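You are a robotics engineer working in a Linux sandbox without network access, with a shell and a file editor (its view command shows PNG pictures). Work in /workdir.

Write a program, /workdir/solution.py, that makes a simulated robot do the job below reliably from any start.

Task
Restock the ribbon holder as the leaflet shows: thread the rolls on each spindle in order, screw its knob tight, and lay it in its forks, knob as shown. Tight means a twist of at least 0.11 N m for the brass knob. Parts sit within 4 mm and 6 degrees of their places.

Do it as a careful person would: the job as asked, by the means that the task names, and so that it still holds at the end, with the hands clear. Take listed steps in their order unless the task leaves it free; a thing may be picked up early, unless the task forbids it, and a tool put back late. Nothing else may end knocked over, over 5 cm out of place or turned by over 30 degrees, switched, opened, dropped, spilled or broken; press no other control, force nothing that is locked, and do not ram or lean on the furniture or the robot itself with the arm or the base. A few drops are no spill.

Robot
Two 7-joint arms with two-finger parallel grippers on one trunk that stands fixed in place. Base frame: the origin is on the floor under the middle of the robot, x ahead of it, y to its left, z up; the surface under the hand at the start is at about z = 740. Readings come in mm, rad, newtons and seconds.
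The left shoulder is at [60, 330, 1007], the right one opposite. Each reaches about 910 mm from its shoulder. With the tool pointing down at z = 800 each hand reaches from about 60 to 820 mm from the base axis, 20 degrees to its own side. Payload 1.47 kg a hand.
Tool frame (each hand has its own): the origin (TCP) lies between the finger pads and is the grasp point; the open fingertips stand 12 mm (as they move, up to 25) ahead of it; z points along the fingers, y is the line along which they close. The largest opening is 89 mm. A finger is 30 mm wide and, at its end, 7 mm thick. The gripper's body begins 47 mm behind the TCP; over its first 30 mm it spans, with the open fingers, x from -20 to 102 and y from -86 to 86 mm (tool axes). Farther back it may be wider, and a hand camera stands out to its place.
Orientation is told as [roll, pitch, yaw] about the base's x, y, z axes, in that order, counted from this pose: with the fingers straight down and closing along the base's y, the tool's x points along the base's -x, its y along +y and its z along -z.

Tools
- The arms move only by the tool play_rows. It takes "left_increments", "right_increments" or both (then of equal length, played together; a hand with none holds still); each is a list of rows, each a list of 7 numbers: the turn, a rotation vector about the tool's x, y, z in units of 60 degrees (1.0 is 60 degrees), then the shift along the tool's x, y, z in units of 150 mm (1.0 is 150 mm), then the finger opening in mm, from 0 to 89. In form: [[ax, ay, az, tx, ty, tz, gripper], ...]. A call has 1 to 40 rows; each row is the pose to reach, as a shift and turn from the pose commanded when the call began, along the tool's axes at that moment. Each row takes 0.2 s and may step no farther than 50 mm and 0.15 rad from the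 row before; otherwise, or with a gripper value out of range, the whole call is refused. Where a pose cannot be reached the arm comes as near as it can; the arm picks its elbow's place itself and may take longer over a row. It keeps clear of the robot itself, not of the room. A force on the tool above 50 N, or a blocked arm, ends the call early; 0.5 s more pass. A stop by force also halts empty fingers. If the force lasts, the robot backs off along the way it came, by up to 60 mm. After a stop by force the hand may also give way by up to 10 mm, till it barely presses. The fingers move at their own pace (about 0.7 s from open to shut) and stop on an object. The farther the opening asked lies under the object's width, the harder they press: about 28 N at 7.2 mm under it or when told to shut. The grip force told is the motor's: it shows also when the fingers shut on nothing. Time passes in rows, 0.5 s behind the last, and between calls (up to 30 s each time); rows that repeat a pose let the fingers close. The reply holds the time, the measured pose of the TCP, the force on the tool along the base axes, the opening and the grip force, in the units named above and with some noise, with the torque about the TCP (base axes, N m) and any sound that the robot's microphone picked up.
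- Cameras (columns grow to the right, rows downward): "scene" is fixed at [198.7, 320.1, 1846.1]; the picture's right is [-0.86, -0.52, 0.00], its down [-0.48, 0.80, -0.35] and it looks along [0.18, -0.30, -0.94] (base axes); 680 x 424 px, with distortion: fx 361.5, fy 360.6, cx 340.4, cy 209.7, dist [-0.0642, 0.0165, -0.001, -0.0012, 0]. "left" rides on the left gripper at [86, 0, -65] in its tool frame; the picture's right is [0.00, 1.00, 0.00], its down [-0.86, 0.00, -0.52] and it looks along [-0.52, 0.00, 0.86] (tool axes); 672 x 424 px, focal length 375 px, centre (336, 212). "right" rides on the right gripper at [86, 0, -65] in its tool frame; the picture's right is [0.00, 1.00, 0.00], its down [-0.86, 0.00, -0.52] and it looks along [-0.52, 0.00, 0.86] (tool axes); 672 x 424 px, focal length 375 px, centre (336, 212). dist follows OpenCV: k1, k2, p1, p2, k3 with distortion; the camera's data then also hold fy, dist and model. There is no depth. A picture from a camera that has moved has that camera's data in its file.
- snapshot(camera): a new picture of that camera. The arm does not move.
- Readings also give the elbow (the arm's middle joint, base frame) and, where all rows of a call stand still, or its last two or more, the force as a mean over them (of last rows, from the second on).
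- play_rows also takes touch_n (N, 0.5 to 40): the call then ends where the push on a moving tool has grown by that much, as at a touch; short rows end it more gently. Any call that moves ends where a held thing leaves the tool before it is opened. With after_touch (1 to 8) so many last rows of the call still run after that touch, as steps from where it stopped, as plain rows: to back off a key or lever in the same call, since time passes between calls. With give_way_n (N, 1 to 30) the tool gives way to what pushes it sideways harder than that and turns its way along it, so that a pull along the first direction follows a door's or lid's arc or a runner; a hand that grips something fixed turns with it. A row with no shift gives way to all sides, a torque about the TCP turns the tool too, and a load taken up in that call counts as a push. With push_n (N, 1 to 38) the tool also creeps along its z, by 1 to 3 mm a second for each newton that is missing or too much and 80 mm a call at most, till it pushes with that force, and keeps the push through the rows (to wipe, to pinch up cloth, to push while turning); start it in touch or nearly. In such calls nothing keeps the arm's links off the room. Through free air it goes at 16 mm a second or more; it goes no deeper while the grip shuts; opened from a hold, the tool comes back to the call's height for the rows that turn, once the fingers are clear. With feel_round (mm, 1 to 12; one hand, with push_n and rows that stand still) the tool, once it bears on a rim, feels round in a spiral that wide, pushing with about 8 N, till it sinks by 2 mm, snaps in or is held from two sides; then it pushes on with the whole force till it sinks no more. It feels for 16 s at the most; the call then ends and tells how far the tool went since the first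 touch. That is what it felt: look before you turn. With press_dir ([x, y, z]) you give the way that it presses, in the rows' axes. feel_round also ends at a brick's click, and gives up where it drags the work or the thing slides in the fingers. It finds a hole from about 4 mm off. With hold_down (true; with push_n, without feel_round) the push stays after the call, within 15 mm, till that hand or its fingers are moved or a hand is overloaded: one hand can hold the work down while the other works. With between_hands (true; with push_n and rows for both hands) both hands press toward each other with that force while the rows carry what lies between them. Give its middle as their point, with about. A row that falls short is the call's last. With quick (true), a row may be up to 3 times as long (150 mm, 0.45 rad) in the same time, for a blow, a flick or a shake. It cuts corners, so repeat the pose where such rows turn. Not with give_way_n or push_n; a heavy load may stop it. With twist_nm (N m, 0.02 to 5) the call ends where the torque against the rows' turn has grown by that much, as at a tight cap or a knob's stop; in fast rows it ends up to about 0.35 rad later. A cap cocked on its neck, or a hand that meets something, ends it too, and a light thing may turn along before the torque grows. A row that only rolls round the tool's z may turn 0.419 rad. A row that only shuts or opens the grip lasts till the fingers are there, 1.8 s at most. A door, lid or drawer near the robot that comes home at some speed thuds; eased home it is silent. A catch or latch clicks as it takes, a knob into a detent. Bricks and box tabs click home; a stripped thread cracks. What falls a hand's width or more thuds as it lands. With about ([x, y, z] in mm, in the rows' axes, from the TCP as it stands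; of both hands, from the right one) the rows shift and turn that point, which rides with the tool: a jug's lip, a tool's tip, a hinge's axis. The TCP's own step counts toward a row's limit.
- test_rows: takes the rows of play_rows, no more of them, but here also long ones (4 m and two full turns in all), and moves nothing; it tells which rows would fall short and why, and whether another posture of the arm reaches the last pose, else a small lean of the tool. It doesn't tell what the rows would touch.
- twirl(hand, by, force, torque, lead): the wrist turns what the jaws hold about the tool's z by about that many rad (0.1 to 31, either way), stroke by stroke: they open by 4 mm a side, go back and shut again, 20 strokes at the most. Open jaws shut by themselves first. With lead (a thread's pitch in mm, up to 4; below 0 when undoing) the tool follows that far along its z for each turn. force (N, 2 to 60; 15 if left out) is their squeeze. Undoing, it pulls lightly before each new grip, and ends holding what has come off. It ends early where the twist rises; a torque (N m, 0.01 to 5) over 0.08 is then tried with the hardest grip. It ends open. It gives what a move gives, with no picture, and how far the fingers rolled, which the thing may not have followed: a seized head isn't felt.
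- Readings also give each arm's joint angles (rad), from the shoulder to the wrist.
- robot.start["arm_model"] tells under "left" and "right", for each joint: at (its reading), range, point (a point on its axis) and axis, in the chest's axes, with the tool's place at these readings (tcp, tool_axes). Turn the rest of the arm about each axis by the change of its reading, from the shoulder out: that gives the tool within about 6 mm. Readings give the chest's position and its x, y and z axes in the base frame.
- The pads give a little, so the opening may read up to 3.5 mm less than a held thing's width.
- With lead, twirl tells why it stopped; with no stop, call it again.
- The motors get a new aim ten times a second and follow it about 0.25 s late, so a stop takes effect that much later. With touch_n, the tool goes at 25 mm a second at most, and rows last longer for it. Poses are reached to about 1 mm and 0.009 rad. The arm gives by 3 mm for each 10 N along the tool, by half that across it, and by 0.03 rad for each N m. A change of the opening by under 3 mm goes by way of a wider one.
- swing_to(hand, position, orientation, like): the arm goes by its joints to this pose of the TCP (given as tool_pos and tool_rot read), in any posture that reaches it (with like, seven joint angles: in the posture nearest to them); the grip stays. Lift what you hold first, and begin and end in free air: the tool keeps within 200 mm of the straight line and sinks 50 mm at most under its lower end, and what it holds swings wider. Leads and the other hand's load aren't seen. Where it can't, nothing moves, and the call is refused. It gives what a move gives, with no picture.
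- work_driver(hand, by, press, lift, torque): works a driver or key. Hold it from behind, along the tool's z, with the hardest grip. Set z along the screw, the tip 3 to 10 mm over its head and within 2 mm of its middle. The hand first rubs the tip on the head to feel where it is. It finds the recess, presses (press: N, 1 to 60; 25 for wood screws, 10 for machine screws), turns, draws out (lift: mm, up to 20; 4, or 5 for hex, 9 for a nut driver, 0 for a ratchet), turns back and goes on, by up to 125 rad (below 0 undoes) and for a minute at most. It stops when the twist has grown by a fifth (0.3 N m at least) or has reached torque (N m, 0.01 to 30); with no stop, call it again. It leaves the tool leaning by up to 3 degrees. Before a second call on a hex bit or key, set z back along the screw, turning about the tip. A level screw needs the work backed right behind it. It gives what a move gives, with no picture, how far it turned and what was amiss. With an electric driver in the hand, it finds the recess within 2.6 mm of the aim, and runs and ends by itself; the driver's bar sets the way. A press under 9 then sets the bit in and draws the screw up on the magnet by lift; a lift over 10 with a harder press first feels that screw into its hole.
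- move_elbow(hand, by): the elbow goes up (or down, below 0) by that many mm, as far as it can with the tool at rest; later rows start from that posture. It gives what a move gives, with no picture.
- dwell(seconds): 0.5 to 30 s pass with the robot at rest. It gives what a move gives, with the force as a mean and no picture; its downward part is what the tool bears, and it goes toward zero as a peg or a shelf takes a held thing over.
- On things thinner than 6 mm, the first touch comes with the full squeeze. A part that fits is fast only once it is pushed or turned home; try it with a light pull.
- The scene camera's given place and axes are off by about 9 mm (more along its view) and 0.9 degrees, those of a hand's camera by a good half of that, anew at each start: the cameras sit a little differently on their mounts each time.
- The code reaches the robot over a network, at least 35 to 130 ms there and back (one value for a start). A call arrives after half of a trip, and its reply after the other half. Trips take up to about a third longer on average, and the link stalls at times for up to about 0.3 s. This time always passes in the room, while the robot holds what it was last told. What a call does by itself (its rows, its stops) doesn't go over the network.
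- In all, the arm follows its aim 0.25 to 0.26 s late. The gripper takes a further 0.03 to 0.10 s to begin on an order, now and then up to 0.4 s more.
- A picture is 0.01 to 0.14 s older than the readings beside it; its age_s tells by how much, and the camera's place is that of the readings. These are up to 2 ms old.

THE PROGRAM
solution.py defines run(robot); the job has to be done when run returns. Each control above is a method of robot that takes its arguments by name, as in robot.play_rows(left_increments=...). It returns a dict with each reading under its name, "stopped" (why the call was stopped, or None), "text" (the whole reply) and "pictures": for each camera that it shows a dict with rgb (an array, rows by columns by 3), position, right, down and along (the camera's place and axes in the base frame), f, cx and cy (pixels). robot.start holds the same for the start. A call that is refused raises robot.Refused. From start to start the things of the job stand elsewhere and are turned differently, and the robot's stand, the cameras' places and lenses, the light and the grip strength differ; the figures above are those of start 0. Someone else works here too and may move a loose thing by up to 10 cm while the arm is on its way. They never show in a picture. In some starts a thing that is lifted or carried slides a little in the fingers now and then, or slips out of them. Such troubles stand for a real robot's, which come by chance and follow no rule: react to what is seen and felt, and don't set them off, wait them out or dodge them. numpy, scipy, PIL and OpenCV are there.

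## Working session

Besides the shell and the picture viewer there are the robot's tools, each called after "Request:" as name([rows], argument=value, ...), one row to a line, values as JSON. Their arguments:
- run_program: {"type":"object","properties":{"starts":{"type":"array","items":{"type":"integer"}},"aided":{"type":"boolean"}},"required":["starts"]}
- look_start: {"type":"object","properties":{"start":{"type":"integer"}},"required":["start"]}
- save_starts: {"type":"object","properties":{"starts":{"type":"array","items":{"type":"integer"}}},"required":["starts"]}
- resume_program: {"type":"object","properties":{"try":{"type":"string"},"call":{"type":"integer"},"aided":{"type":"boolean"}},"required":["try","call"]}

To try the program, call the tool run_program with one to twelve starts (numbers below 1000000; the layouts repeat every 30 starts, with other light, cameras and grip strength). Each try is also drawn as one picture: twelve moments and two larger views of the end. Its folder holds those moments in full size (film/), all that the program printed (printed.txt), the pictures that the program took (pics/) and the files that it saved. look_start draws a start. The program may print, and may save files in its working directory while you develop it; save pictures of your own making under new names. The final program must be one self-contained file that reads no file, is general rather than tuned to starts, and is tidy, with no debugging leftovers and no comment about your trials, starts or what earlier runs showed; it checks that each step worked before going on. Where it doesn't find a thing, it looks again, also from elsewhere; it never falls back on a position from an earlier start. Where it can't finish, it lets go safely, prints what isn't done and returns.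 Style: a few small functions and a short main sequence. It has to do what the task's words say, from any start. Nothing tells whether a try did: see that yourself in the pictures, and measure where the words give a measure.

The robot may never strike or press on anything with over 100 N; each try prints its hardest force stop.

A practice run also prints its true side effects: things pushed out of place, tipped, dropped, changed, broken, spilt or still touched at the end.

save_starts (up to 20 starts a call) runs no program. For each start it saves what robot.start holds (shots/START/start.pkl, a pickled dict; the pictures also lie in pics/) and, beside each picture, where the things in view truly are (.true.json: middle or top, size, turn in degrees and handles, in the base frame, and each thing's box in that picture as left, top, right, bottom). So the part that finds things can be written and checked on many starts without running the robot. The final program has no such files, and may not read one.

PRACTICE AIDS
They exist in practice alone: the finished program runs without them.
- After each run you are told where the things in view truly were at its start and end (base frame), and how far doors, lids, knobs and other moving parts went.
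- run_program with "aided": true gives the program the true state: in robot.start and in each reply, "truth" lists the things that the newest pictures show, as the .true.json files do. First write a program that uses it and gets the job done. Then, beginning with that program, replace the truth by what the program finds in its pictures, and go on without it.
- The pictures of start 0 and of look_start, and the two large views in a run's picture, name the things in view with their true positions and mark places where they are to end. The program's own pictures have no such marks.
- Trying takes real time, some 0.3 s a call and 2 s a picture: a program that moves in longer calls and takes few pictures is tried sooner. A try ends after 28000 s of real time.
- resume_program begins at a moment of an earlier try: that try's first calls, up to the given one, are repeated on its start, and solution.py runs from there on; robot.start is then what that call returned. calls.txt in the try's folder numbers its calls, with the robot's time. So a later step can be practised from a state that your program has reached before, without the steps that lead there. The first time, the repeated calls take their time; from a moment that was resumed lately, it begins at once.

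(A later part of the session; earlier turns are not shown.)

Request:
run_program(starts=[111,112,113,114,115,117,118,119,120,121,122,123])

```text
start 111: the program ran to its end; ended at 1074 s after 366 calls; force stops 0; side effects: none; picture: runs/028_start111/film.png
truly, at the start (base frame, mm): silver spindle middle [464.0, 282.0, 831.0], turned -165.0 degrees; narrow ribbon roll middle [416.0, 509.0, 750.0], turned 114.0 degrees; narrow ribbon roll middle [558.0, 379.0, 750.0], turned -4.0 degrees; narrow ribbon roll middle [369.0, 366.0, 750.0], turned -38.0 degrees; narrow ribbon roll middle [727.0, 534.0, 750.0], turned 13.0 degrees; narrow ribbon roll middle [634.0, 462.0, 750.0], turned 56.0 degrees; narrow ribbon roll middle [670.0, 267.0, 750.0], turned -154.0 degrees; narrow ribbon roll middle [485.0, 643.0, 750.0], turned 55.0 degrees; silver spindle middle [385.0, 140.0, 831.0], turned 162.0 degrees; wide ribbon roll middle [692.0, -229.0, 754.0], turned 161.0 degrees; wide ribbon roll middle [537.0, -219.0, 754.0], turned -113.0 degrees; wide ribbon roll middle [708.0, -118.0, 754.0], turned -126.0 degrees; wide ribbon roll middle [410.0, -222.0, 754.0], turned 179.0 degrees; wide ribbon roll middle [583.0, -99.0, 754.0], turned 41.0 degrees; brass knob middle [337.0, -93.0, 756.0], turned -34.0 degrees; brass knob middle [388.0, -25.0, 756.0], turned -87.0 degrees
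truly, at the end (base frame, mm): silver spindle middle [660.0, 126.0, 838.0], turned 180.0 degrees; narrow ribbon roll middle [579.0, 179.0, 796.0], turned -1.0 degrees; narrow ribbon roll middle [579.0, 159.0, 796.0], turned 0.0 degrees; narrow ribbon roll middle [579.0, 138.0, 796.0], turned 0.0 degrees; narrow ribbon roll middle [579.0, 118.0, 796.0], turned 0.0 degrees; narrow ribbon roll middle [579.0, 99.0, 796.0], turned 0.0 degrees; narrow ribbon roll middle [579.0, 79.0, 796.0], turned 180.0 degrees; narrow ribbon roll middle [579.0, 59.0, 796.0], turned -180.0 degrees; silver spindle middle [579.0, 125.0, 798.0], turned 180.0 degrees; wide ribbon roll middle [660.0, 175.0, 836.0], turned 0.0 degrees; wide ribbon roll middle [660.0, 147.0, 836.0], turned 180.0 degrees; wide ribbon roll middle [659.0, 118.0, 836.0], turned 180.0 degrees; wide ribbon roll middle [660.0, 91.0, 836.0], turned 0.0 degrees; wide ribbon roll middle [659.0, 63.0, 836.0], turned 0.0 degrees; brass knob middle [659.0, 29.0, 838.0], turned 180.0 degrees; brass knob middle [579.0, 28.0, 798.0], turned 0.0 degrees

start 112: the program ran to its end; ended at 1088 s after 383 calls; force stops 0; side effects: none; picture: runs/028_start112/film.png
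truly, at the start (base frame, mm): silver spindle middle [401.0, 280.0, 831.0], turned 117.0 degrees; narrow ribbon roll middle [604.0, 436.0, 750.0], turned 141.0 degrees; narrow ribbon roll middle [842.0, 481.0, 750.0], turned -149.0 degrees; narrow ribbon roll middle [607.0, 559.0, 750.0], turned 31.0 degrees; narrow ribbon roll middle [464.0, 365.0, 750.0], turned 95.0 degrees; narrow ribbon roll middle [716.0, 311.0, 750.0], turned -111.0 degrees; narrow ribbon roll middle [434.0, 123.0, 750.0], turned -164.0 degrees; narrow ribbon roll middle [443.0, 445.0, 750.0], turned 160.0 degrees; silver spindle middle [549.0, 349.0, 831.0], turned -79.0 degrees; wide ribbon roll middle [557.0, -8.0, 754.0], turned -34.0 degrees; wide ribbon roll middle [450.0, -127.0, 754.0], turned 42.0 degrees; wide ribbon roll middle [723.0, -52.0, 754.0], turned -34.0 degrees; wide ribbon roll middle [738.0, -210.0, 754.0], turned -180.0 degrees; wide ribbon roll middle [447.0, -236.0, 754.0], turned -120.0 degrees; brass knob middle [444.0, 43.0, 756.0], turned -54.0 degrees; brass knob middle [536.0, -89.0, 756.0], turned -19.0 degrees
truly, at the end (base frame, mm): silver spindle middle [711.0, 178.0, 838.0], turned 0.0 degrees; narrow ribbon roll middle [631.0, 230.0, 796.0], turned 0.0 degrees; narrow ribbon roll middle [631.0, 210.0, 796.0], turned 180.0 degrees; narrow ribbon roll middle [631.0, 189.0, 796.0], turned 0.0 degrees; narrow ribbon roll middle [631.0, 170.0, 796.0], turned 0.0 degrees; narrow ribbon roll middle [631.0, 150.0, 796.0], turned 180.0 degrees; narrow ribbon roll middle [631.0, 131.0, 796.0], turned 180.0 degrees; narrow ribbon roll middle [631.0, 111.0, 796.0], turned 180.0 degrees; silver spindle middle [631.0, 176.0, 798.0], turned -180.0 degrees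; wide ribbon roll middle [711.0, 228.0, 836.0], turned -180.0 degrees; wide ribbon roll middle [711.0, 200.0, 836.0], turned 180.0 degrees; wide ribbon roll middle [711.0, 171.0, 836.0], turned 179.0 degrees; wide ribbon roll middle [711.0, 143.0, 836.0], turned -179.0 degrees; wide ribbon roll middle [712.0, 115.0, 836.0], turned -180.0 degrees; brass knob middle [631.0, 79.0, 798.0], turned 0.0 degrees; brass knob middle [711.0, 81.0, 838.0], turned -180.0 degrees
screw_knob: the fingers did not close on the knob

start 113: the program ran to its end; ended at 1058 s after 378 calls; force stops 0; side effects: none; picture: runs/028_start113/film.png
truly, at the start (base frame, mm): silver spindle middle [587.0, -19.0, 831.0], turned 84.0 degrees; narrow ribbon roll middle [577.0, 708.0, 750.0], turned 92.0 degrees; narrow ribbon roll middle [827.0, 363.0, 750.0], turned -68.0 degrees; narrow ribbon roll middle [438.0, 628.0, 750.0], turned 55.0 degrees; narrow ribbon roll middle [601.0, 547.0, 750.0], turned 178.0 degrees; narrow ribbon roll middle [775.0, 475.0, 750.0], turned 58.0 degrees; narrow ribbon roll middle [550.0, 385.0, 750.0], turned 156.0 degrees; narrow ribbon roll middle [509.0, 508.0, 750.0], turned -72.0 degrees; silver spindle middle [392.0, 379.0, 831.0], turned 61.0 degrees; wide ribbon roll middle [718.0, -7.0, 754.0], turned 61.0 degrees; wide ribbon roll middle [545.0, -162.0, 754.0], turned 91.0 degrees; wide ribbon roll middle [714.0, -113.0, 754.0], turned -9.0 degrees; wide ribbon roll middle [501.0, -67.0, 754.0], turned -20.0 degrees; wide ribbon roll middle [406.0, -38.0, 754.0], turned 165.0 degrees; brass knob middle [440.0, 86.0, 756.0], turned 99.0 degrees; brass knob middle [427.0, 206.0, 756.0], turned 54.0 degrees
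truly, at the end (base frame, mm): silver spindle middle [711.0, 180.0, 838.0], turned 0.0 degrees; narrow ribbon roll middle [629.0, 233.0, 796.0], turned 0.0 degrees; narrow ribbon roll middle [629.0, 213.0, 796.0], turned 180.0 degrees; narrow ribbon roll middle [629.0, 194.0, 796.0], turned 0.0 degrees; narrow ribbon roll middle [629.0, 174.0, 796.0], turned -176.0 degrees; narrow ribbon roll middle [629.0, 154.0, 796.0], turned 0.0 degrees; narrow ribbon roll middle [629.0, 135.0, 796.0], turned 180.0 degrees; narrow ribbon roll middle [629.0, 115.0, 796.0], turned 179.0 degrees; silver spindle middle [629.0, 179.0, 798.0], turned 0.0 degrees; wide ribbon roll middle [711.0, 229.0, 836.0], turned 0.0 degrees; wide ribbon roll middle [711.0, 201.0, 836.0], turned 0.0 degrees; wide ribbon roll middle [711.0, 173.0, 836.0], turned -180.0 degrees; wide ribbon roll middle [711.0, 145.0, 836.0], turned -180.0 degrees; wide ribbon roll middle [711.0, 117.0, 836.0], turned 0.0 degrees; brass knob middle [711.0, 82.0, 838.0], turned 0.0 degrees; brass knob middle [629.0, 82.0, 798.0], turned 0.0 degrees

start 114: the program ran to its end; ended at 1090 s after 380 calls; force stops 0; side effects: none; picture: runs/028_start114/film.png
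truly, at the start (base frame, mm): silver spindle middle [708.0, 456.0, 831.0], turned -91.0 degrees; narrow ribbon roll middle [795.0, 565.0, 750.0], turned 129.0 degrees; narrow ribbon roll middle [422.0, 483.0, 750.0], turned 121.0 degrees; narrow ribbon roll middle [523.0, 518.0, 750.0], turned 89.0 degrees; narrow ribbon roll middle [413.0, 362.0, 750.0], turned 167.0 degrees; narrow ribbon roll middle [494.0, 396.0, 750.0], turned 164.0 degrees; narrow ribbon roll middle [590.0, 321.0, 750.0], turned 171.0 degrees; narrow ribbon roll middle [601.0, 557.0, 750.0], turned 63.0 degrees; silver spindle middle [782.0, -7.0, 831.0], turned -121.0 degrees; wide ribbon roll middle [406.0, 128.0, 754.0], turned -64.0 degrees; wide ribbon roll middle [819.0, -113.0, 754.0], turned -168.0 degrees; wide ribbon roll middle [411.0, -14.0, 754.0], turned 3.0 degrees; wide ribbon roll middle [511.0, -14.0, 754.0], turned -123.0 degrees; wide ribbon roll middle [610.0, -68.0, 754.0], turned 117.0 degrees; brass knob middle [746.0, 384.0, 756.0], turned 98.0 degrees; brass knob middle [502.0, -114.0, 756.0], turned -177.0 degrees
truly, at the end (base frame, mm): silver spindle middle [631.0, 177.0, 798.0], turned -180.0 degrees; narrow ribbon roll middle [631.0, 231.0, 796.0], turned 0.0 degrees; narrow ribbon roll middle [631.0, 211.0, 796.0], turned 180.0 degrees; narrow ribbon roll middle [631.0, 191.0, 796.0], turned 0.0 degrees; narrow ribbon roll middle [631.0, 171.0, 796.0], turned 0.0 degrees; narrow ribbon roll middle [631.0, 152.0, 796.0], turned 180.0 degrees; narrow ribbon roll middle [631.0, 132.0, 796.0], turned 180.0 degrees; narrow ribbon roll middle [631.0, 112.0, 796.0], turned 0.0 degrees; silver spindle middle [710.0, 178.0, 838.0], turned 180.0 degrees; wide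 ribbon roll middle [710.0, 227.0, 836.0], turned -180.0 degrees; wide ribbon roll middle [710.0, 199.0, 836.0], turned -178.0 degrees; wide ribbon roll middle [710.0, 171.0, 836.0], turned 1.0 degrees; wide ribbon roll middle [710.0, 143.0, 836.0], turned -180.0 degrees; wide ribbon roll middle [710.0, 115.0, 836.0], turned 0.0 degrees; brass knob middle [631.0, 80.0, 798.0], turned 6.0 degrees; brass knob middle [710.0, 80.0, 838.0], turned 0.0 degrees
seat_spindle: the hex head did not sink into its socket

start 115: the program ran to its end; ended at 862 s after 336 calls; force stops 0; side effects: none; picture: runs/028_start115/film.png
truly, at the start (base frame, mm): silver spindle middle [473.0, 172.0, 831.0], turned -123.0 degrees; narrow ribbon roll middle [620.0, 211.0, 750.0], turned 131.0 degrees; narrow ribbon roll middle [327.0, 526.0, 750.0], turned 69.0 degrees; narrow ribbon roll middle [536.0, 357.0, 750.0], turned -32.0 degrees; narrow ribbon roll middle [493.0, 536.0, 750.0], turned 95.0 degrees; narrow ribbon roll middle [401.0, 328.0, 750.0], turned -26.0 degrees; narrow ribbon roll middle [426.0, 438.0, 750.0], turned 85.0 degrees; narrow ribbon roll middle [744.0, 329.0, 750.0], turned -169.0 degrees; silver spindle middle [420.0, -111.0, 831.0], turned 170.0 degrees; wide ribbon roll middle [442.0, -394.0, 754.0], turned -61.0 degrees; wide ribbon roll middle [362.0, 213.0, 754.0], turned -88.0 degrees; wide ribbon roll middle [533.0, -157.0, 754.0], turned -47.0 degrees; wide ribbon roll middle [319.0, -37.0, 754.0], turned 82.0 degrees; wide ribbon roll middle [395.0, -196.0, 754.0], turned 60.0 degrees; brass knob middle [309.0, 40.0, 756.0], turned -129.0 degrees; brass knob middle [307.0, -226.0, 756.0], turned 48.0 degrees
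truly, at the end (base frame, mm): narrow ribbon roll middle [531.0, 131.0, 796.0], turned -180.0 degrees; narrow ribbon roll middle [530.0, 111.0, 796.0], turned 0.0 degrees; narrow ribbon roll middle [531.0, 91.0, 796.0], turned 180.0 degrees; narrow ribbon roll middle [531.0, 71.0, 796.0], turned 180.0 degrees; narrow ribbon roll middle [531.0, 52.0, 796.0], turned 180.0 degrees; narrow ribbon roll middle [531.0, 32.0, 796.0], turned 0.0 degrees; narrow ribbon roll middle [531.0, 13.0, 796.0], turned -179.0 degrees; silver spindle middle [350.0, -57.0, 759.0], turned 133.0 degrees; wide ribbon roll middle [426.0, 39.0, 784.0], turned -29.0 degrees; wide ribbon roll middle [362.0, 213.0, 754.0], turned -88.0 degrees; wide ribbon roll middle [533.0, -157.0, 754.0], turned -47.0 degrees; wide ribbon roll middle [319.0, -36.0, 754.0], turned 82.0 degrees; wide ribbon roll middle [395.0, -196.0, 754.0], turned 60.0 degrees; brass knob middle [531.0, -20.0, 798.0], turned 180.0 degrees; brass knob middle [307.0, -226.0, 756.0], turned 48.0 degrees
thread_roll: the red slipped out of the fingers
lay_spindle: the assembly slipped out of the fingers
lay_spindle: the assembly has shifted in the fingers
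thread_roll: the pink roll is not on the spindle
Stopped: the pink is nowhere to be seen. Not in place: pink, teal, black, gold, brown, knob

start 117: the program ran to its end; ended at 1100 s after 384 calls; force stops 0; side effects: none; picture: runs/028_start117/film.png
truly, at the start (base frame, mm): silver spindle middle [640.0, 247.0, 831.0], turned -52.0 degrees; narrow ribbon roll middle [724.0, 238.0, 750.0], turned -97.0 degrees; narrow ribbon roll middle [515.0, 456.0, 750.0], turned 87.0 degrees; narrow ribbon roll middle [526.0, 182.0, 750.0], turned 80.0 degrees; narrow ribbon roll middle [386.0, 397.0, 750.0], turned -141.0 degrees; narrow ribbon roll middle [646.0, 383.0, 750.0], turned 14.0 degrees; narrow ribbon roll middle [419.0, 160.0, 750.0], turned 111.0 degrees; narrow ribbon roll middle [535.0, 322.0, 750.0], turned -111.0 degrees; silver spindle middle [702.0, -152.0, 831.0], turned 88.0 degrees; wide ribbon roll middle [594.0, -411.0, 754.0], turned -81.0 degrees; wide ribbon roll middle [352.0, -94.0, 754.0], turned 165.0 degrees; wide ribbon roll middle [623.0, -249.0, 754.0], turned -24.0 degrees; wide ribbon roll middle [435.0, -408.0, 754.0], turned 100.0 degrees; wide ribbon roll middle [477.0, -199.0, 754.0], turned 90.0 degrees; brass knob middle [347.0, 119.0, 756.0], turned 157.0 degrees; brass knob middle [483.0, -305.0, 756.0], turned 74.0 degrees
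truly, at the end (base frame, mm): silver spindle middle [579.0, 24.0, 798.0], turned 1.0 degrees; narrow ribbon roll middle [579.0, 78.0, 796.0], turned 180.0 degrees; narrow ribbon roll middle [579.0, 58.0, 796.0], turned 0.0 degrees; narrow ribbon roll middle [579.0, 39.0, 796.0], turned 0.0 degrees; narrow ribbon roll middle [579.0, 18.0, 796.0], turned 180.0 degrees; narrow ribbon roll middle [580.0, -1.0, 796.0], turned 0.0 degrees; narrow ribbon roll middle [579.0, -21.0, 796.0], turned 180.0 degrees; narrow ribbon roll middle [579.0, -41.0, 796.0], turned 180.0 degrees; silver spindle middle [661.0, 25.0, 838.0], turned 0.0 degrees; wide ribbon roll middle [660.0, 75.0, 836.0], turned -180.0 degrees; wide ribbon roll middle [661.0, 47.0, 836.0], turned 180.0 degrees; wide ribbon roll middle [661.0, 18.0, 836.0], turned 180.0 degrees; wide ribbon roll middle [661.0, -10.0, 836.0], turned 0.0 degrees; wide ribbon roll middle [661.0, -37.0, 836.0], turned 0.0 degrees; brass knob middle [579.0, -73.0, 798.0], turned 180.0 degrees; brass knob middle [661.0, -72.0, 838.0], turned 0.0 degrees
thread_roll: the white slipped out of the fingers
thread_roll: the black slipped out of the fingers

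start 118: the program ran to its end; ended at 1223 s after 426 calls; force stops 0; side effects: none; picture: runs/028_start118/film.png
truly, at the start (base frame, mm): silver spindle middle [349.0, -50.0, 831.0], turned 173.0 degrees; narrow ribbon roll middle [530.0, 220.0, 750.0], turned 66.0 degrees; narrow ribbon roll middle [405.0, 172.0, 750.0], turned -177.0 degrees; narrow ribbon roll middle [717.0, 289.0, 750.0], turned -107.0 degrees; narrow ribbon roll middle [376.0, 52.0, 750.0], turned -172.0 degrees; narrow ribbon roll middle [536.0, 448.0, 750.0], turned 84.0 degrees; narrow ribbon roll middle [356.0, 441.0, 750.0], turned -91.0 degrees; narrow ribbon roll middle [438.0, 294.0, 750.0], turned -168.0 degrees; silver spindle middle [355.0, -150.0, 831.0], turned -96.0 degrees; wide ribbon roll middle [585.0, -290.0, 754.0], turned -59.0 degrees; wide ribbon roll middle [371.0, -284.0, 754.0], turned -91.0 degrees; wide ribbon roll middle [599.0, -159.0, 754.0], turned 15.0 degrees; wide ribbon roll middle [495.0, -156.0, 754.0], turned 17.0 degrees; wide ribbon roll middle [461.0, -305.0, 754.0], turned -38.0 degrees; brass knob middle [410.0, -71.0, 756.0], turned 40.0 degrees; brass knob middle [689.0, -191.0, 756.0], turned 37.0 degrees
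truly, at the end (base frame, mm): silver spindle middle [581.0, 25.0, 798.0], turned 180.0 degrees; narrow ribbon roll middle [581.0, 79.0, 796.0], turned 0.0 degrees; narrow ribbon roll middle [581.0, 59.0, 796.0], turned 180.0 degrees; narrow ribbon roll middle [581.0, 40.0, 796.0], turned 180.0 degrees; narrow ribbon roll middle [581.0, 19.0, 796.0], turned 0.0 degrees; narrow ribbon roll middle [581.0, -1.0, 796.0], turned 0.0 degrees; narrow ribbon roll middle [581.0, -20.0, 797.0], turned 0.0 degrees; narrow ribbon roll middle [581.0, -40.0, 796.0], turned 180.0 degrees; silver spindle middle [661.0, 27.0, 838.0], turned 180.0 degrees; wide ribbon roll middle [661.0, 77.0, 836.0], turned 180.0 degrees; wide ribbon roll middle [661.0, 49.0, 836.0], turned 180.0 degrees; wide ribbon roll middle [661.0, 21.0, 836.0], turned 0.0 degrees; wide ribbon roll middle [661.0, -7.0, 836.0], turned 0.0 degrees; wide ribbon roll middle [661.0, -35.0, 836.0], turned -180.0 degrees; brass knob middle [661.0, -70.0, 838.0], turned 0.0 degrees; brass knob middle [581.0, -72.0, 798.0], turned 179.0 degrees
thread_roll: the red slipped out of the fingers

start 119: the program ran to its end; ended at 1126 s after 402 calls; force stops 0; side effects: none; picture: runs/028_start119/film.png
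truly, at the start (base frame, mm): silver spindle middle [459.0, 383.0, 831.0], turned 39.0 degrees; narrow ribbon roll middle [663.0, 539.0, 750.0], turned -1.0 degrees; narrow ribbon roll middle [453.0, 594.0, 750.0], turned -58.0 degrees; narrow ribbon roll middle [475.0, 300.0, 750.0], turned -133.0 degrees; narrow ribbon roll middle [358.0, 497.0, 750.0], turned -67.0 degrees; narrow ribbon roll middle [570.0, 491.0, 750.0], turned -52.0 degrees; narrow ribbon roll middle [443.0, 476.0, 750.0], turned -112.0 degrees; narrow ribbon roll middle [724.0, 389.0, 750.0], turned 167.0 degrees; silver spindle middle [607.0, 309.0, 831.0], turned 99.0 degrees; wide ribbon roll middle [379.0, -269.0, 754.0], turned -34.0 degrees; wide ribbon roll middle [508.0, -176.0, 754.0], turned 91.0 degrees; wide ribbon roll middle [635.0, -48.0, 754.0], turned -30.0 degrees; wide ribbon roll middle [480.0, -94.0, 754.0], turned 81.0 degrees; wide ribbon roll middle [525.0, -295.0, 754.0], turned 37.0 degrees; brass knob middle [362.0, 362.0, 756.0], turned 97.0 degrees; brass knob middle [375.0, 137.0, 756.0], turned 113.0 degrees
truly, at the end (base frame, mm): silver spindle middle [661.0, 129.0, 838.0], turned 0.0 degrees; narrow ribbon roll middle [581.0, 181.0, 796.0], turned 180.0 degrees; narrow ribbon roll middle [581.0, 161.0, 796.0], turned 180.0 degrees; narrow ribbon roll middle [581.0, 140.0, 796.0], turned 180.0 degrees; narrow ribbon roll middle [580.0, 120.0, 796.0], turned 0.0 degrees; narrow ribbon roll middle [580.0, 101.0, 796.0], turned 180.0 degrees; narrow ribbon roll middle [581.0, 81.0, 796.0], turned 180.0 degrees; narrow ribbon roll middle [581.0, 61.0, 796.0], turned -180.0 degrees; silver spindle middle [581.0, 127.0, 798.0], turned -1.0 degrees; wide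 ribbon roll middle [661.0, 178.0, 836.0], turned 0.0 degrees; wide ribbon roll middle [660.0, 151.0, 836.0], turned 0.0 degrees; wide ribbon roll middle [661.0, 123.0, 836.0], turned -180.0 degrees; wide ribbon roll middle [661.0, 95.0, 836.0], turned 0.0 degrees; wide ribbon roll middle [661.0, 67.0, 836.0], turned 0.0 degrees; brass knob middle [661.0, 32.0, 838.0], turned -180.0 degrees; brass knob middle [580.0, 30.0, 798.0], turned -180.0 degrees

start 120: the program ran to its end; ended at 1071 s after 389 calls; force stops 0; side effects: none; picture: runs/028_start120/film.png
truly, at the start (base frame, mm): silver spindle middle [421.0, 174.0, 831.0], turned -72.0 degrees; narrow ribbon roll middle [409.0, 483.0, 750.0], turned -150.0 degrees; narrow ribbon roll middle [562.0, 467.0, 750.0], turned 133.0 degrees; narrow ribbon roll middle [349.0, 281.0, 750.0], turned -5.0 degrees; narrow ribbon roll middle [654.0, 210.0, 750.0], turned 17.0 degrees; narrow ribbon roll middle [313.0, 397.0, 750.0], turned 120.0 degrees; narrow ribbon roll middle [513.0, 248.0, 750.0], turned 142.0 degrees; narrow ribbon roll middle [442.0, 337.0, 750.0], turned -155.0 degrees; silver spindle middle [317.0, 51.0, 831.0], turned -171.0 degrees; wide ribbon roll middle [437.0, -389.0, 754.0], turned -125.0 degrees; wide ribbon roll middle [376.0, -279.0, 754.0], turned 11.0 degrees; wide ribbon roll middle [654.0, -141.0, 754.0], turned -142.0 degrees; wide ribbon roll middle [673.0, -291.0, 754.0], turned -149.0 degrees; wide ribbon roll middle [386.0, -164.0, 754.0], turned 8.0 degrees; brass knob middle [463.0, -140.0, 756.0], turned 121.0 degrees; brass knob middle [499.0, -291.0, 756.0], turned 2.0 degrees
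truly, at the end (base frame, mm): silver spindle middle [531.0, 29.0, 798.0], turned 0.0 degrees; narrow ribbon roll middle [531.0, 83.0, 796.0], turned -180.0 degrees; narrow ribbon roll middle [531.0, 63.0, 796.0], turned 0.0 degrees; narrow ribbon roll middle [531.0, 42.0, 796.0], turned 0.0 degrees; narrow ribbon roll middle [531.0, 23.0, 796.0], turned 0.0 degrees; narrow ribbon roll middle [531.0, 3.0, 796.0], turned -180.0 degrees; narrow ribbon roll middle [531.0, -17.0, 796.0], turned -180.0 degrees; narrow ribbon roll middle [531.0, -37.0, 796.0], turned -180.0 degrees; silver spindle middle [610.0, 29.0, 838.0], turned 0.0 degrees; wide ribbon roll middle [610.0, 79.0, 836.0], turned -180.0 degrees; wide ribbon roll middle [610.0, 51.0, 836.0], turned 0.0 degrees; wide ribbon roll middle [609.0, 23.0, 836.0], turned -180.0 degrees; wide ribbon roll middle [609.0, -5.0, 836.0], turned -180.0 degrees; wide ribbon roll middle [610.0, -34.0, 836.0], turned -180.0 degrees; brass knob middle [531.0, -68.0, 798.0], turned -180.0 degrees; brass knob middle [610.0, -68.0, 838.0], turned 0.0 degrees

start 121: the program ran to its end; ended at 1097 s after 367 calls; force stops 0; side effects: none; picture: runs/028_start121/film.png
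truly, at the start (base frame, mm): silver spindle middle [528.0, -222.0, 831.0], turned 88.0 degrees; narrow ribbon roll middle [433.0, 311.0, 750.0], turned 118.0 degrees; narrow ribbon roll middle [536.0, 208.0, 750.0], turned -15.0 degrees; narrow ribbon roll middle [682.0, 199.0, 750.0], turned -27.0 degrees; narrow ribbon roll middle [432.0, 195.0, 750.0], turned 91.0 degrees; narrow ribbon roll middle [680.0, 318.0, 750.0], turned 56.0 degrees; narrow ribbon roll middle [406.0, 111.0, 750.0], turned 86.0 degrees; narrow ribbon roll middle [580.0, 304.0, 750.0], turned 176.0 degrees; silver spindle middle [488.0, -149.0, 831.0], turned 20.0 degrees; wide ribbon roll middle [495.0, -328.0, 754.0], turned 42.0 degrees; wide ribbon roll middle [647.0, -174.0, 754.0], turned 62.0 degrees; wide ribbon roll middle [403.0, -221.0, 754.0], turned 132.0 degrees; wide ribbon roll middle [361.0, -41.0, 754.0], turned 3.0 degrees; wide ribbon roll middle [664.0, -333.0, 754.0], turned -36.0 degrees; brass knob middle [338.0, 166.0, 756.0], turned 48.0 degrees; brass knob middle [422.0, -133.0, 756.0], turned 39.0 degrees
truly, at the end (base frame, mm): silver spindle middle [660.0, 28.0, 838.0], turned 0.0 degrees; narrow ribbon roll middle [580.0, 82.0, 796.0], turned 0.0 degrees; narrow ribbon roll middle [580.0, 62.0, 796.0], turned 0.0 degrees; narrow ribbon roll middle [580.0, 43.0, 796.0], turned 0.0 degrees; narrow ribbon roll middle [581.0, 23.0, 796.0], turned -180.0 degrees; narrow ribbon roll middle [581.0, 3.0, 796.0], turned 0.0 degrees; narrow ribbon roll middle [580.0, -16.0, 796.0], turned -180.0 degrees; narrow ribbon roll middle [580.0, -36.0, 796.0], turned -180.0 degrees; silver spindle middle [580.0, 28.0, 798.0], turned 0.0 degrees; wide ribbon roll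 middle [660.0, 77.0, 836.0], turned 0.0 degrees; wide ribbon roll middle [660.0, 49.0, 836.0], turned 0.0 degrees; wide ribbon roll middle [660.0, 22.0, 836.0], turned 0.0 degrees; wide ribbon roll middle [660.0, -6.0, 836.0], turned 0.0 degrees; wide ribbon roll middle [659.0, -35.0, 836.0], turned -180.0 degrees; brass knob middle [581.0, -69.0, 798.0], turned 0.0 degrees; brass knob middle [660.0, -69.0, 838.0], turned 0.0 degrees

start 122: the program ran to its end; ended at 1022 s after 383 calls; force stops 0; side effects: none; picture: runs/028_start122/film.png
truly, at the start (base frame, mm): silver spindle middle [679.0, 425.0, 831.0], turned 24.0 degrees; narrow ribbon roll middle [577.0, 355.0, 750.0], turned -41.0 degrees; narrow ribbon roll middle [693.0, 513.0, 750.0], turned 121.0 degrees; narrow ribbon roll middle [538.0, 487.0, 750.0], turned 6.0 degrees; narrow ribbon roll middle [433.0, 269.0, 750.0], turned -94.0 degrees; narrow ribbon roll middle [545.0, 585.0, 750.0], turned -58.0 degrees; narrow ribbon roll middle [448.0, 582.0, 750.0], turned -112.0 degrees; narrow ribbon roll middle [411.0, 356.0, 750.0], turned 70.0 degrees; silver spindle middle [420.0, 176.0, 831.0], turned 143.0 degrees; wide ribbon roll middle [485.0, -61.0, 754.0], turned 123.0 degrees; wide ribbon roll middle [569.0, -61.0, 754.0], turned -90.0 degrees; wide ribbon roll middle [677.0, -74.0, 754.0], turned 69.0 degrees; wide ribbon roll middle [547.0, -291.0, 754.0], turned 125.0 degrees; wide ribbon roll middle [441.0, -184.0, 754.0], turned 50.0 degrees; brass knob middle [676.0, 304.0, 756.0], turned 66.0 degrees; brass knob middle [401.0, -50.0, 756.0], turned 155.0 degrees
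truly, at the end (base frame, mm): silver spindle middle [711.0, 128.0, 838.0], turned 1.0 degrees; narrow ribbon roll middle [631.0, 179.0, 796.0], turned -180.0 degrees; narrow ribbon roll middle [631.0, 159.0, 796.0], turned 0.0 degrees; narrow ribbon roll middle [631.0, 139.0, 796.0], turned -180.0 degrees; narrow ribbon roll middle [631.0, 119.0, 796.0], turned 0.0 degrees; narrow ribbon roll middle [631.0, 100.0, 796.0], turned 180.0 degrees; narrow ribbon roll middle [631.0, 80.0, 796.0], turned -180.0 degrees; narrow ribbon roll middle [631.0, 60.0, 796.0], turned 0.0 degrees; silver spindle middle [631.0, 125.0, 798.0], turned -180.0 degrees; wide ribbon roll middle [711.0, 177.0, 836.0], turned 0.0 degrees; wide ribbon roll middle [711.0, 150.0, 836.0], turned 180.0 degrees; wide ribbon roll middle [711.0, 121.0, 836.0], turned 0.0 degrees; wide ribbon roll middle [711.0, 93.0, 836.0], turned 0.0 degrees; wide ribbon roll middle [711.0, 65.0, 836.0], turned 0.0 degrees; brass knob middle [631.0, 28.0, 798.0], turned 0.0 degrees; brass knob middle [711.0, 31.0, 838.0], turned 0.0 degrees
thread_roll: the fingers did not close on the red

start 123: the program ran to its end; ended at 1081 s after 385 calls; force stops 0; side effects: none; picture: runs/028_start123/film.png
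truly, at the start (base frame, mm): silver spindle middle [801.0, -91.0, 831.0], turned 124.0 degrees; narrow ribbon roll middle [475.0, 154.0, 750.0], turned -78.0 degrees; narrow ribbon roll middle [492.0, 336.0, 750.0], turned -84.0 degrees; narrow ribbon roll middle [598.0, 321.0, 750.0], turned 102.0 degrees; narrow ribbon roll middle [480.0, 245.0, 750.0], turned -103.0 degrees; narrow ribbon roll middle [701.0, 338.0, 750.0], turned 60.0 degrees; narrow ribbon roll middle [649.0, 224.0, 750.0], turned -75.0 degrees; narrow ribbon roll middle [735.0, 439.0, 750.0], turned -84.0 degrees; silver spindle middle [439.0, -226.0, 831.0], turned -82.0 degrees; wide ribbon roll middle [665.0, -322.0, 754.0], turned -150.0 degrees; wide ribbon roll middle [476.0, -27.0, 754.0], turned 39.0 degrees; wide ribbon roll middle [524.0, -373.0, 754.0], turned -81.0 degrees; wide ribbon roll middle [537.0, -236.0, 754.0], turned 5.0 degrees; wide ribbon roll middle [734.0, -210.0, 754.0], turned 146.0 degrees; brass knob middle [588.0, 480.0, 756.0], turned -16.0 degrees; brass knob middle [577.0, -119.0, 756.0], turned -174.0 degrees
truly, at the end (base frame, mm): silver spindle middle [681.0, 78.0, 798.0], turned -180.0 degrees; narrow ribbon roll middle [681.0, 131.0, 796.0], turned 180.0 degrees; narrow ribbon roll middle [681.0, 112.0, 796.0], turned -180.0 degrees; narrow ribbon roll middle [681.0, 91.0, 796.0], turned 0.0 degrees; narrow ribbon roll middle [681.0, 71.0, 796.0], turned 0.0 degrees; narrow ribbon roll middle [681.0, 52.0, 796.0], turned 0.0 degrees; narrow ribbon roll middle [681.0, 32.0, 796.0], turned 180.0 degrees; narrow ribbon roll middle [681.0, 13.0, 796.0], turned 180.0 degrees; silver spindle middle [759.0, 79.0, 838.0], turned 0.0 degrees; wide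 ribbon roll middle [760.0, 128.0, 836.0], turned 180.0 degrees; wide ribbon roll middle [759.0, 101.0, 836.0], turned 0.0 degrees; wide ribbon roll middle [759.0, 72.0, 836.0], turned 180.0 degrees; wide ribbon roll middle [759.0, 45.0, 836.0], turned 0.0 degrees; wide ribbon roll middle [760.0, 16.0, 836.0], turned 0.0 degrees; brass knob middle [759.0, -18.0, 838.0], turned 0.0 degrees; brass knob middle [681.0, -20.0, 798.0], turned -180.0 degrees
```

```bash
cd /workdir; ls; ls dev src; wc -l src/*.py; md5sum solution.py; ls -d tries/* runs/* 2>/dev/null | tail -5
```

```text
__pycache__
build.sh
dev
old
pics
runs
shots
solution.py
src
start0
dev:
a1.py
base.py
bench.pkl
cal.pkl
cal1.py
cal3.pkl
col.pkl
e.py
ed.py
fk.py
geo.py
grid.py
hold_a.pkl
hold_b.pkl
hold_cases.pkl
inject.py
kin.py
kn.py
kn2.py
kn3.py
kn_cases.pkl
layouts.pkl
lg.sh
lib.py
m.png
m1.png
m2.png
m2.py
m3.py
mk_inject.sh
mont.py
o1.txt
o2.txt
ok.py
reach.py
show.py
sv.py
t1.py
t10.py
t11.py
t2.py
t3.py
t4.py
t5.py
t6.py
t7.py
t8.py
t9.py
v1.py
v2.py
v3.py
v4.py
v5.py
v6.py
v7.py
w1.py
w2.py
w3.py
w4.py
w5.py
w6.py
w7.py
w8.py
wrap.py
x1.py
x2.py
x3.py
x4.py
x5.py
x6.py
x7.py
x8.py
x9.py
y1.py
y2.py
y3.py
y4.py
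z.png
z1.py
z2.py
z3.py
z4.py
z5.py
z6.py
z7.py
z8.py
z9.py

src:
a_motion.py
b_vision.py
c_parts.py
d_bench.py
e_cell.py
f_plan.py
g_hand.py
h_job.py
  223 src/a_motion.py
  125 src/b_vision.py
  256 src/c_parts.py
   71 src/d_bench.py
  136 src/e_cell.py
  161 src/f_plan.py
  154 src/g_hand.py
  307 src/h_job.py
 1433 total
cf10bbfd6dc3bdfd42260b56f4a2b032  solution.py
runs/028_start119
runs/028_start120
runs/028_start121
runs/028_start122
runs/028_start123
```

```bash
cd /workdir; cat src/a_motion.py src/b_vision.py
```

```text
"""Restocks the ribbon holder: seats both spindles in their sockets, then for each one threads its rolls,
screws its knob tight and lays it in its forks. Lengths are in mm, poses are 4 x 4 matrices in the base frame."""
import cv2
import numpy as np
from scipy.optimize import least_squares
from scipy.spatial.transform import Rotation as Rot

X, Y, Z = np.eye(3)
inv, norm = np.linalg.inv, np.linalg.norm


class Mishap(Exception):
    """A step went wrong and may be tried again."""


class Unfinished(Exception):
    """A step can't be done."""


# ---------------------------------------------------------------- geometry

def unit(v):
    return np.asarray(v, float) / norm(v)


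def turn(axis, degrees):
    return Rot.from_rotvec(np.radians(degrees) * np.asarray(axis, float)).as_matrix()


def upright(axis):
    """The least rotation that takes the base's z to this axis."""
    side = np.cross(Z, axis)
    return turn(unit(side) if norm(side) > 1e-9 else X, np.degrees(np.arctan2(norm(side), axis[2])))


def frame(point=(0, 0, 0), axes=np.eye(3)):
    pose = np.eye(4)
    pose[:3, :3], pose[:3, 3] = axes, point
    return pose


def place(pose, points):
    return np.asarray(points, float) @ pose[:3, :3].T + pose[:3, 3]


def shifted(pose, by):
    return frame(pose[:3, 3] + by, pose[:3, :3])


def raised(pose, z):
    return shifted(pose, max(z - pose[2, 3], 0) * Z)


def spun(pose, degrees):
    return pose @ frame(axes=turn(Z, degrees))


def twist(pose, six):
    """A pose shifted and turned a little, along its own axes."""
    return pose @ frame(six[:3], Rot.from_rotvec(six[3:]).as_matrix())


def difference(a, b):
    """The twist that takes one pose to another."""
    step = inv(a) @ b
    return np.r_[step[:3, 3], Rot.from_matrix(step[:3, :3]).as_rotvec()]


def line(a, b, step=40):
    six = difference(a, b)
    count = int(max(norm(six[:3]) / step, norm(six[3:]) / 0.14)) + 1
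    return [twist(a, six * k / count) for k in range(1, count + 1)]


def circle(radius, z, count=48):
    angles = np.linspace(0, 2 * np.pi, count, endpoint=False)
    return np.c_[radius * np.cos(angles), radius * np.sin(angles), np.full(count, z)]


def corners(boxes):
    picks = np.array(np.meshgrid([0, 1], [0, 1], [0, 1])).reshape(3, 8).T
    return np.where(picks, boxes[:, None, 1], boxes[:, None, 0])


def filled(low, high, spacing=11):
    """Points all through a box."""
    spans = [np.linspace(a, b, int((b - a) / spacing) + 2) for a, b in zip(low, high)]
    return np.stack(np.meshgrid(*spans), -1).reshape(-1, 3)


# ---------------------------------------------------------------- the arms

DOWN = np.diag([-1.0, 1.0, -1.0])
CAMERA, ALONG = np.array([86, 0, -65.0]), unit([-0.52, 0, 0.86])
HEEL = np.array([0, 0, -247.0])  # the wrist lies beside this point of the tool's axis, on the elbow's side
WRIST_OFFSET, WRIST_RADIUS, MOST_STRETCH = 76, 55, 616


def tool(heading, tilt):
    """Tool axes with the camera toward this heading, and raised by this tilt (degrees)."""
    return turn(Z, heading - 180) @ turn(Y, tilt) @ DOWN


def finger_reach(gap):
    """How far the fingertips stand ahead of the TCP at this opening."""
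    return np.sqrt(55 ** 2 - (gap / 2 - 9) ** 2) - 30


def gripper_boxes(gap):
    """The hand as boxes (low corner, high corner) in the tool frame; the first four are the fingers."""
    tip, y = finger_reach(gap), gap / 2
    boxes = [[(-15, y, tip - 18), (15, y + 8, tip)], [(-15, y, -50), (15, y + 18, tip - 18)]]
    boxes += [[(a[0], -b[1], a[2]), (b[0], -a[1], b[2])] for a, b in boxes]
    return np.array(boxes + [[(-20, -y - 42, -95), (20, y + 42, -47)], [(-30, -56, -125), (30, 56, -85)],
                             [(-46, -56, -300), (46, 56, -125)], [(30, -15, -130), (90, 15, -88)],
                             [(76, -15, -100), (112, 15, -60)]], float)


class Arm:
    def __init__(self, robot, side):
        self.robot, self.side, self.sign = robot, side, 1 if side == "left" else -1
        model = robot.start["arm_model"][side]
        self.shoulder = np.add(model["point"][0], robot.start["chest position"])
        self.roll_sign = np.sign(np.dot(model["axis"][6], model["tool_axes"][2]))
        self.opening, self.parked, self.balks = 89, False, 0
        self.load = self.in_hand = None  # the part held, and its pose in the tool frame
        self.mount, self.table_tint, self.bench = np.zeros(6), None, None  # as this arm's camera finds them
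        self.read(robot.start)

    def read(self, reply):
        def get(name):
            return reply[f"{self.side}_{name}"]
        self.pose = frame(get("tool_pos"), Rot.from_euler("xyz", get("tool_rot")).as_matrix() @ DOWN)
        self.gap, self.joints, self.stopped = get("finger_gap"), get("joint angles"), reply["stopped"]

    @property
    def askew(self):
        """Whether the elbow has wandered round the shoulder, or the wrist has turned over."""
        return abs(self.joints[2]) > 0.9 or abs(self.joints[4]) > 2 or self.joints[5] < 0

    @property
    def flipped(self):
        """Whether the shoulder has turned over, which leaves it little of its range."""
        return abs(self.joints[2]) > 1.6

    def stretch(self, pose):
        """The distance from shoulder to wrist that a pose needs."""
        x, y, z = place(inv(pose), self.shoulder) - HEEL
        return np.hypot(np.hypot(x, y) - WRIST_OFFSET, z)

    def wrists(self, pose):
        """Where the wrist is at a pose, with the elbow low, halfway or on top."""
        toward = (place(inv(pose), self.shoulder + np.outer([0, 300, 600], Z)) - HEEL) * [1, 1, 0]
        return place(pose, HEEL + WRIST_OFFSET * toward / norm(toward, axis=1, keepdims=True))

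    def within_reach(self, pose):
        inward = unit((self.shoulder - pose[:3, 3]) * [1, 1, 0])
        for _ in range(4):
            pose = shifted(pose, max(self.stretch(pose) - MOST_STRETCH - 2, 0) * inward)
        return pose

    def polar(self, pose):
        """A pose as distance, bearing and height from the shoulder, the tool's lean and its roll."""
        x, y, z = pose[:3, 3] - self.shoulder
        bearing = np.degrees(np.arctan2(y, x))
        axes = turn(Z, -bearing) @ pose[:3, :3]
        lean = upright(-axes[:, 2])
        camera = lean.T @ axes[:, 0]
        return np.array([np.hypot(x, y), bearing, z, *Rot.from_matrix(lean).as_rotvec()[:2],
                         np.degrees(np.arctan2(camera[1], camera[0]))])

    def unpolar(self, distance, bearing, z, lean_x, lean_y, roll):
        outward, lean = turn(Z, bearing), Rot.from_rotvec([lean_x, lean_y, 0]).as_matrix()
        return frame(self.shoulder + outward @ [distance, 0, z], outward @ lean @ tool(roll, 0))

    def arc(self, start, goal, step=40):
        """Poses on an arc round the shoulder that never winds the wrist up."""
        a, b = self.polar(start), self.polar(goal)
        if abs(a[5]) > 90 and a[5] * self.roll_sign * self.joints[6] > 0 and abs(self.joints[6]) > 1.5:
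            a[5] -= 360 * np.sign(a[5])
        d = b - a
        length = norm([d[0], np.radians(d[1]) * max(a[0], b[0]), d[2]])
        count = int(max(length / step, (norm(d[3:5]) + np.radians(abs(d[5]) + abs(d[1]))) / 0.14)) + 1
        return [self.unpolar(*a + d * k / count) for k in range(1, count + 1)]

    def play(self, poses, **options):
        """Plays poses as rows; tells whether they all ran."""
        for k in range(0, len(poses), 40):
            steps = [difference(self.pose, pose) for pose in poses[k:k + 40]]
            rows = [[*s[3:] / np.radians(60), *s[:3] / 150, self.opening] for s in steps]
            self.read(self.robot.play_rows(**{self.side + "_increments": rows}, **options))
            self.check_load()
            if self.stopped:
                return False
        return True

    def check_load(self):
        if self.load and (self.gap < self.load.width - 7 or "left the" in str(self.stopped)):
            part, self.load = self.load, None
            part.pose, part.lost, part.dropped = self.pose @ self.in_hand, True, True
            raise Mishap(f"the {part.name} slipped out of the fingers")

    def move(self, goal, step=40, **options):
        return self.play(line(self.pose, goal, step) + [goal], **options)

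    def settle(self, goal, point=(0, 0, 0), tolerance=0.5):
        """Moves until a point of the tool reads as it would at the goal."""
        for _ in range(5):
            if norm((place(goal, point) - place(self.pose, point)) * [1, 1, 0.5]) < tolerance:
                return
            self.move(goal)

    def swing(self, pose, joints):
        position, angles = list(pose[:3, 3]), list(Rot.from_matrix(pose[:3, :3] @ DOWN).as_euler("xyz"))
        self.read(self.robot.swing_to(hand=self.side, position=position, orientation=angles, like=joints))
        self.check_load()

    def grip(self, opening):
        self.opening = opening
        self.play([self.pose] * 2)

    def look(self):
        return View(self.robot.snapshot(camera=self.side)["pictures"][self.side], self)


# ---------------------------------------------------------------- pictures

class View:
    """A hand camera's picture; what the fingers hide is NaN."""

    def __init__(self, picture, arm):
        axes = np.array([picture["right"], picture["down"], picture["along"]]).T
        self.told, self.arm = frame(picture["position"], Rot.from_matrix(axes).as_matrix()), arm
        self.f, self.centre = picture["f"], np.array([picture["cx"], picture["cy"]]) - 0.5
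        self.image = picture["rgb"].astype(np.float32)
        self.image[self.covered(place(arm.pose, corners(gripper_boxes(arm.gap)[:4])), 19)] = np.nan

    @property
    def pose(self):
        return twist(self.told, self.arm.mount)

    def project(self, points, pose=None):
        pose = self.pose if pose is None else pose
        local = (points - pose[:3, 3]) @ pose[:3, :3]
        return np.clip(local[..., :2] / np.maximum(local[..., 2:], 1) * self.f + self.centre, -9999, 9999)

    def hit(self, point, z):
        """Where the ray through a point meets this height."""
        eye = self.pose[:3, 3]
        return eye + (point - eye) * (z - eye[2]) / (point[2] - eye[2])

    def covered(self, solids, margin=7):
        """Which pixels show these convex solids."""
        mask = np.zeros(self.image.shape[:2], np.uint8)
        for points in solids:
            cv2.fillConvexPoly(mask, cv2.convexHull(self.project(points).astype(np.int32)), 1)
        return cv2.dilate(mask, np.ones((margin, margin))) > 0

    def sample(self, points, image=None):
        """The picture (or a map of its size) at a two-dimensional array of points."""
        pixels = self.project(points).astype(np.float32)
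        return cv2.remap(self.image if image is None else image, pixels[..., 0], pixels[..., 1],
                         cv2.INTER_LINEAR, borderValue=(np.nan,) * 3)


def lightness(colours):
    return np.log(colours.min(-1) + 40)


def darkness(colours):
    return -np.log(np.maximum(colours[..., 0] - 0.6 * colours[..., 2], 0) + 50)


def brassiness(colours):
    return np.log((colours[..., 0] + 20) / (colours[..., 2] + 20))


def tint(colours):
    logs = np.log(colours + 12)
    return logs - logs.mean(-1, keepdims=True)


def round_edge(radius, z, inward=False, facing=0):
    """Rows of point, normal toward the darker side, and which way that must face to be seen."""
    return np.c_[circle(radius, z), circle(-1 if inward else 1, 0), np.full(48, facing)]


def find_edges(view, pose, outline, feature, reach):
    """Where the feature falls along each normal: the points, the planes through their rays, and a weight."""
    points, normals = place(pose, outline[:, :3]), outline[:, 3:6] @ pose[:3, :3].T
    eye = view.pose[:3, 3]
    pixel = norm(eye - pose[:3, 3]) / view.f
    steps = np.arange(-reach - pixel, reach + pixel * 1.01, pixel / 4)
    profile = feature(view.sample(points[:, None] + steps[:, None] * normals[:, None]))
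    fall = np.nan_to_num(cv2.GaussianBlur(profile[:, :-6] - profile[:, 6:], (5, 1), 0))
    best = np.clip(fall.argmax(1), 1, fall.shape[1] - 2)
    a, b, c = (fall[np.arange(len(best)), best + k] for k in (-1, 0, 1))
    offset = steps[best + 3] + pixel / 8 * np.clip((a - c) / np.minimum(a - 2 * b + c, -1e-6), -1, 1)
    found = points + offset[:, None] * normals
    planes = np.cross(found - eye, np.cross(pose[:3, 2], normals))
    planes /= norm(planes, axis=1, keepdims=True)
    seen = (np.sum(normals * (eye - points), 1) * outline[:, 6] >= 0) & ~np.isnan(profile).any(1)
    return outline[seen, :3], found[seen], planes[seen], np.clip(b[seen], 0, 1) / pixel, np.full(seen.sum(), pixel)


def trace(views, pose, outline, feature, slack, reaches=(4, 2, 1)):
    """Fits an outline to the pictures' edges, within the slack of each of the pose's six freedoms.
    Returns the pose and the share of the outline in view that lies on an edge."""
    six, slack, share = np.zeros(6), np.array(slack, float), 0
    for reach in reaches:
        parts = [find_edges(view, twist(pose, six), outline, feature, reach) for view in views]
        local, found, planes, weight, pixel = (np.concatenate(column) for column in zip(*parts))
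        if len(local) < 12:
            return pose, 0
        normals = planes @ pose[:3, :3]
        slopes = np.c_[normals, np.cross(Rot.from_rotvec(six[3:]).apply(local), normals)] * slack
        for scale in np.geomspace(reach, 0.4 * np.median(pixel), 6):
            miss = np.sum(planes * (found - place(twist(pose, six), local)), 1)
            w = 10 * weight ** 2 / (1 + (miss / scale) ** 2) ** 2
            so_far = six / np.maximum(slack, 1e-9)
            six += slack * np.linalg.solve(slopes.T * w @ slopes + np.eye(6), slopes.T * w @ miss - so_far)
        on_edge = (abs(miss) < 0.7 * pixel + 0.2) & (weight * pixel > 0.08)
        share = on_edge.sum() / max(len(miss), len(outline) / 4)
    return twist(pose, six), share


def top_view(middle, half, z, step=2.0):
    xs, ys = (np.arange(-h, h + 1, step) + m for m, h in zip(middle, half))
    return np.stack(np.meshgrid(xs, ys, [z], indexing="ij"), -1)[:, :, 0]


def band_mean(image, inner, outer, step=2.0):
    """The mean over a ring round each point of a top view."""
    span = np.arange(-(outer // step), outer // step + 1) * step
    distance = np.hypot(span, span[:, None])
    kernel = ((distance >= inner) & (distance <= outer)).astype(np.float32)
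    known = cv2.filter2D(np.isfinite(image).astype(np.float32), -1, kernel)
    total = cv2.filter2D(np.nan_to_num(image), -1, kernel)
    return np.where(known > 0.6 * kernel.sum(), total / (known + 1e-6), np.nan)


def peaks(score, grid, floor, apart=30, most=30):
    score, found = np.nan_to_num(score, nan=-9), []
    while len(found) < most and score.max() > floor:
        point = grid[np.unravel_index(score.argmax(), score.shape)]
        found.append(point)
        score[norm(grid - point, axis=-1) < apart] = -9
    return found
```

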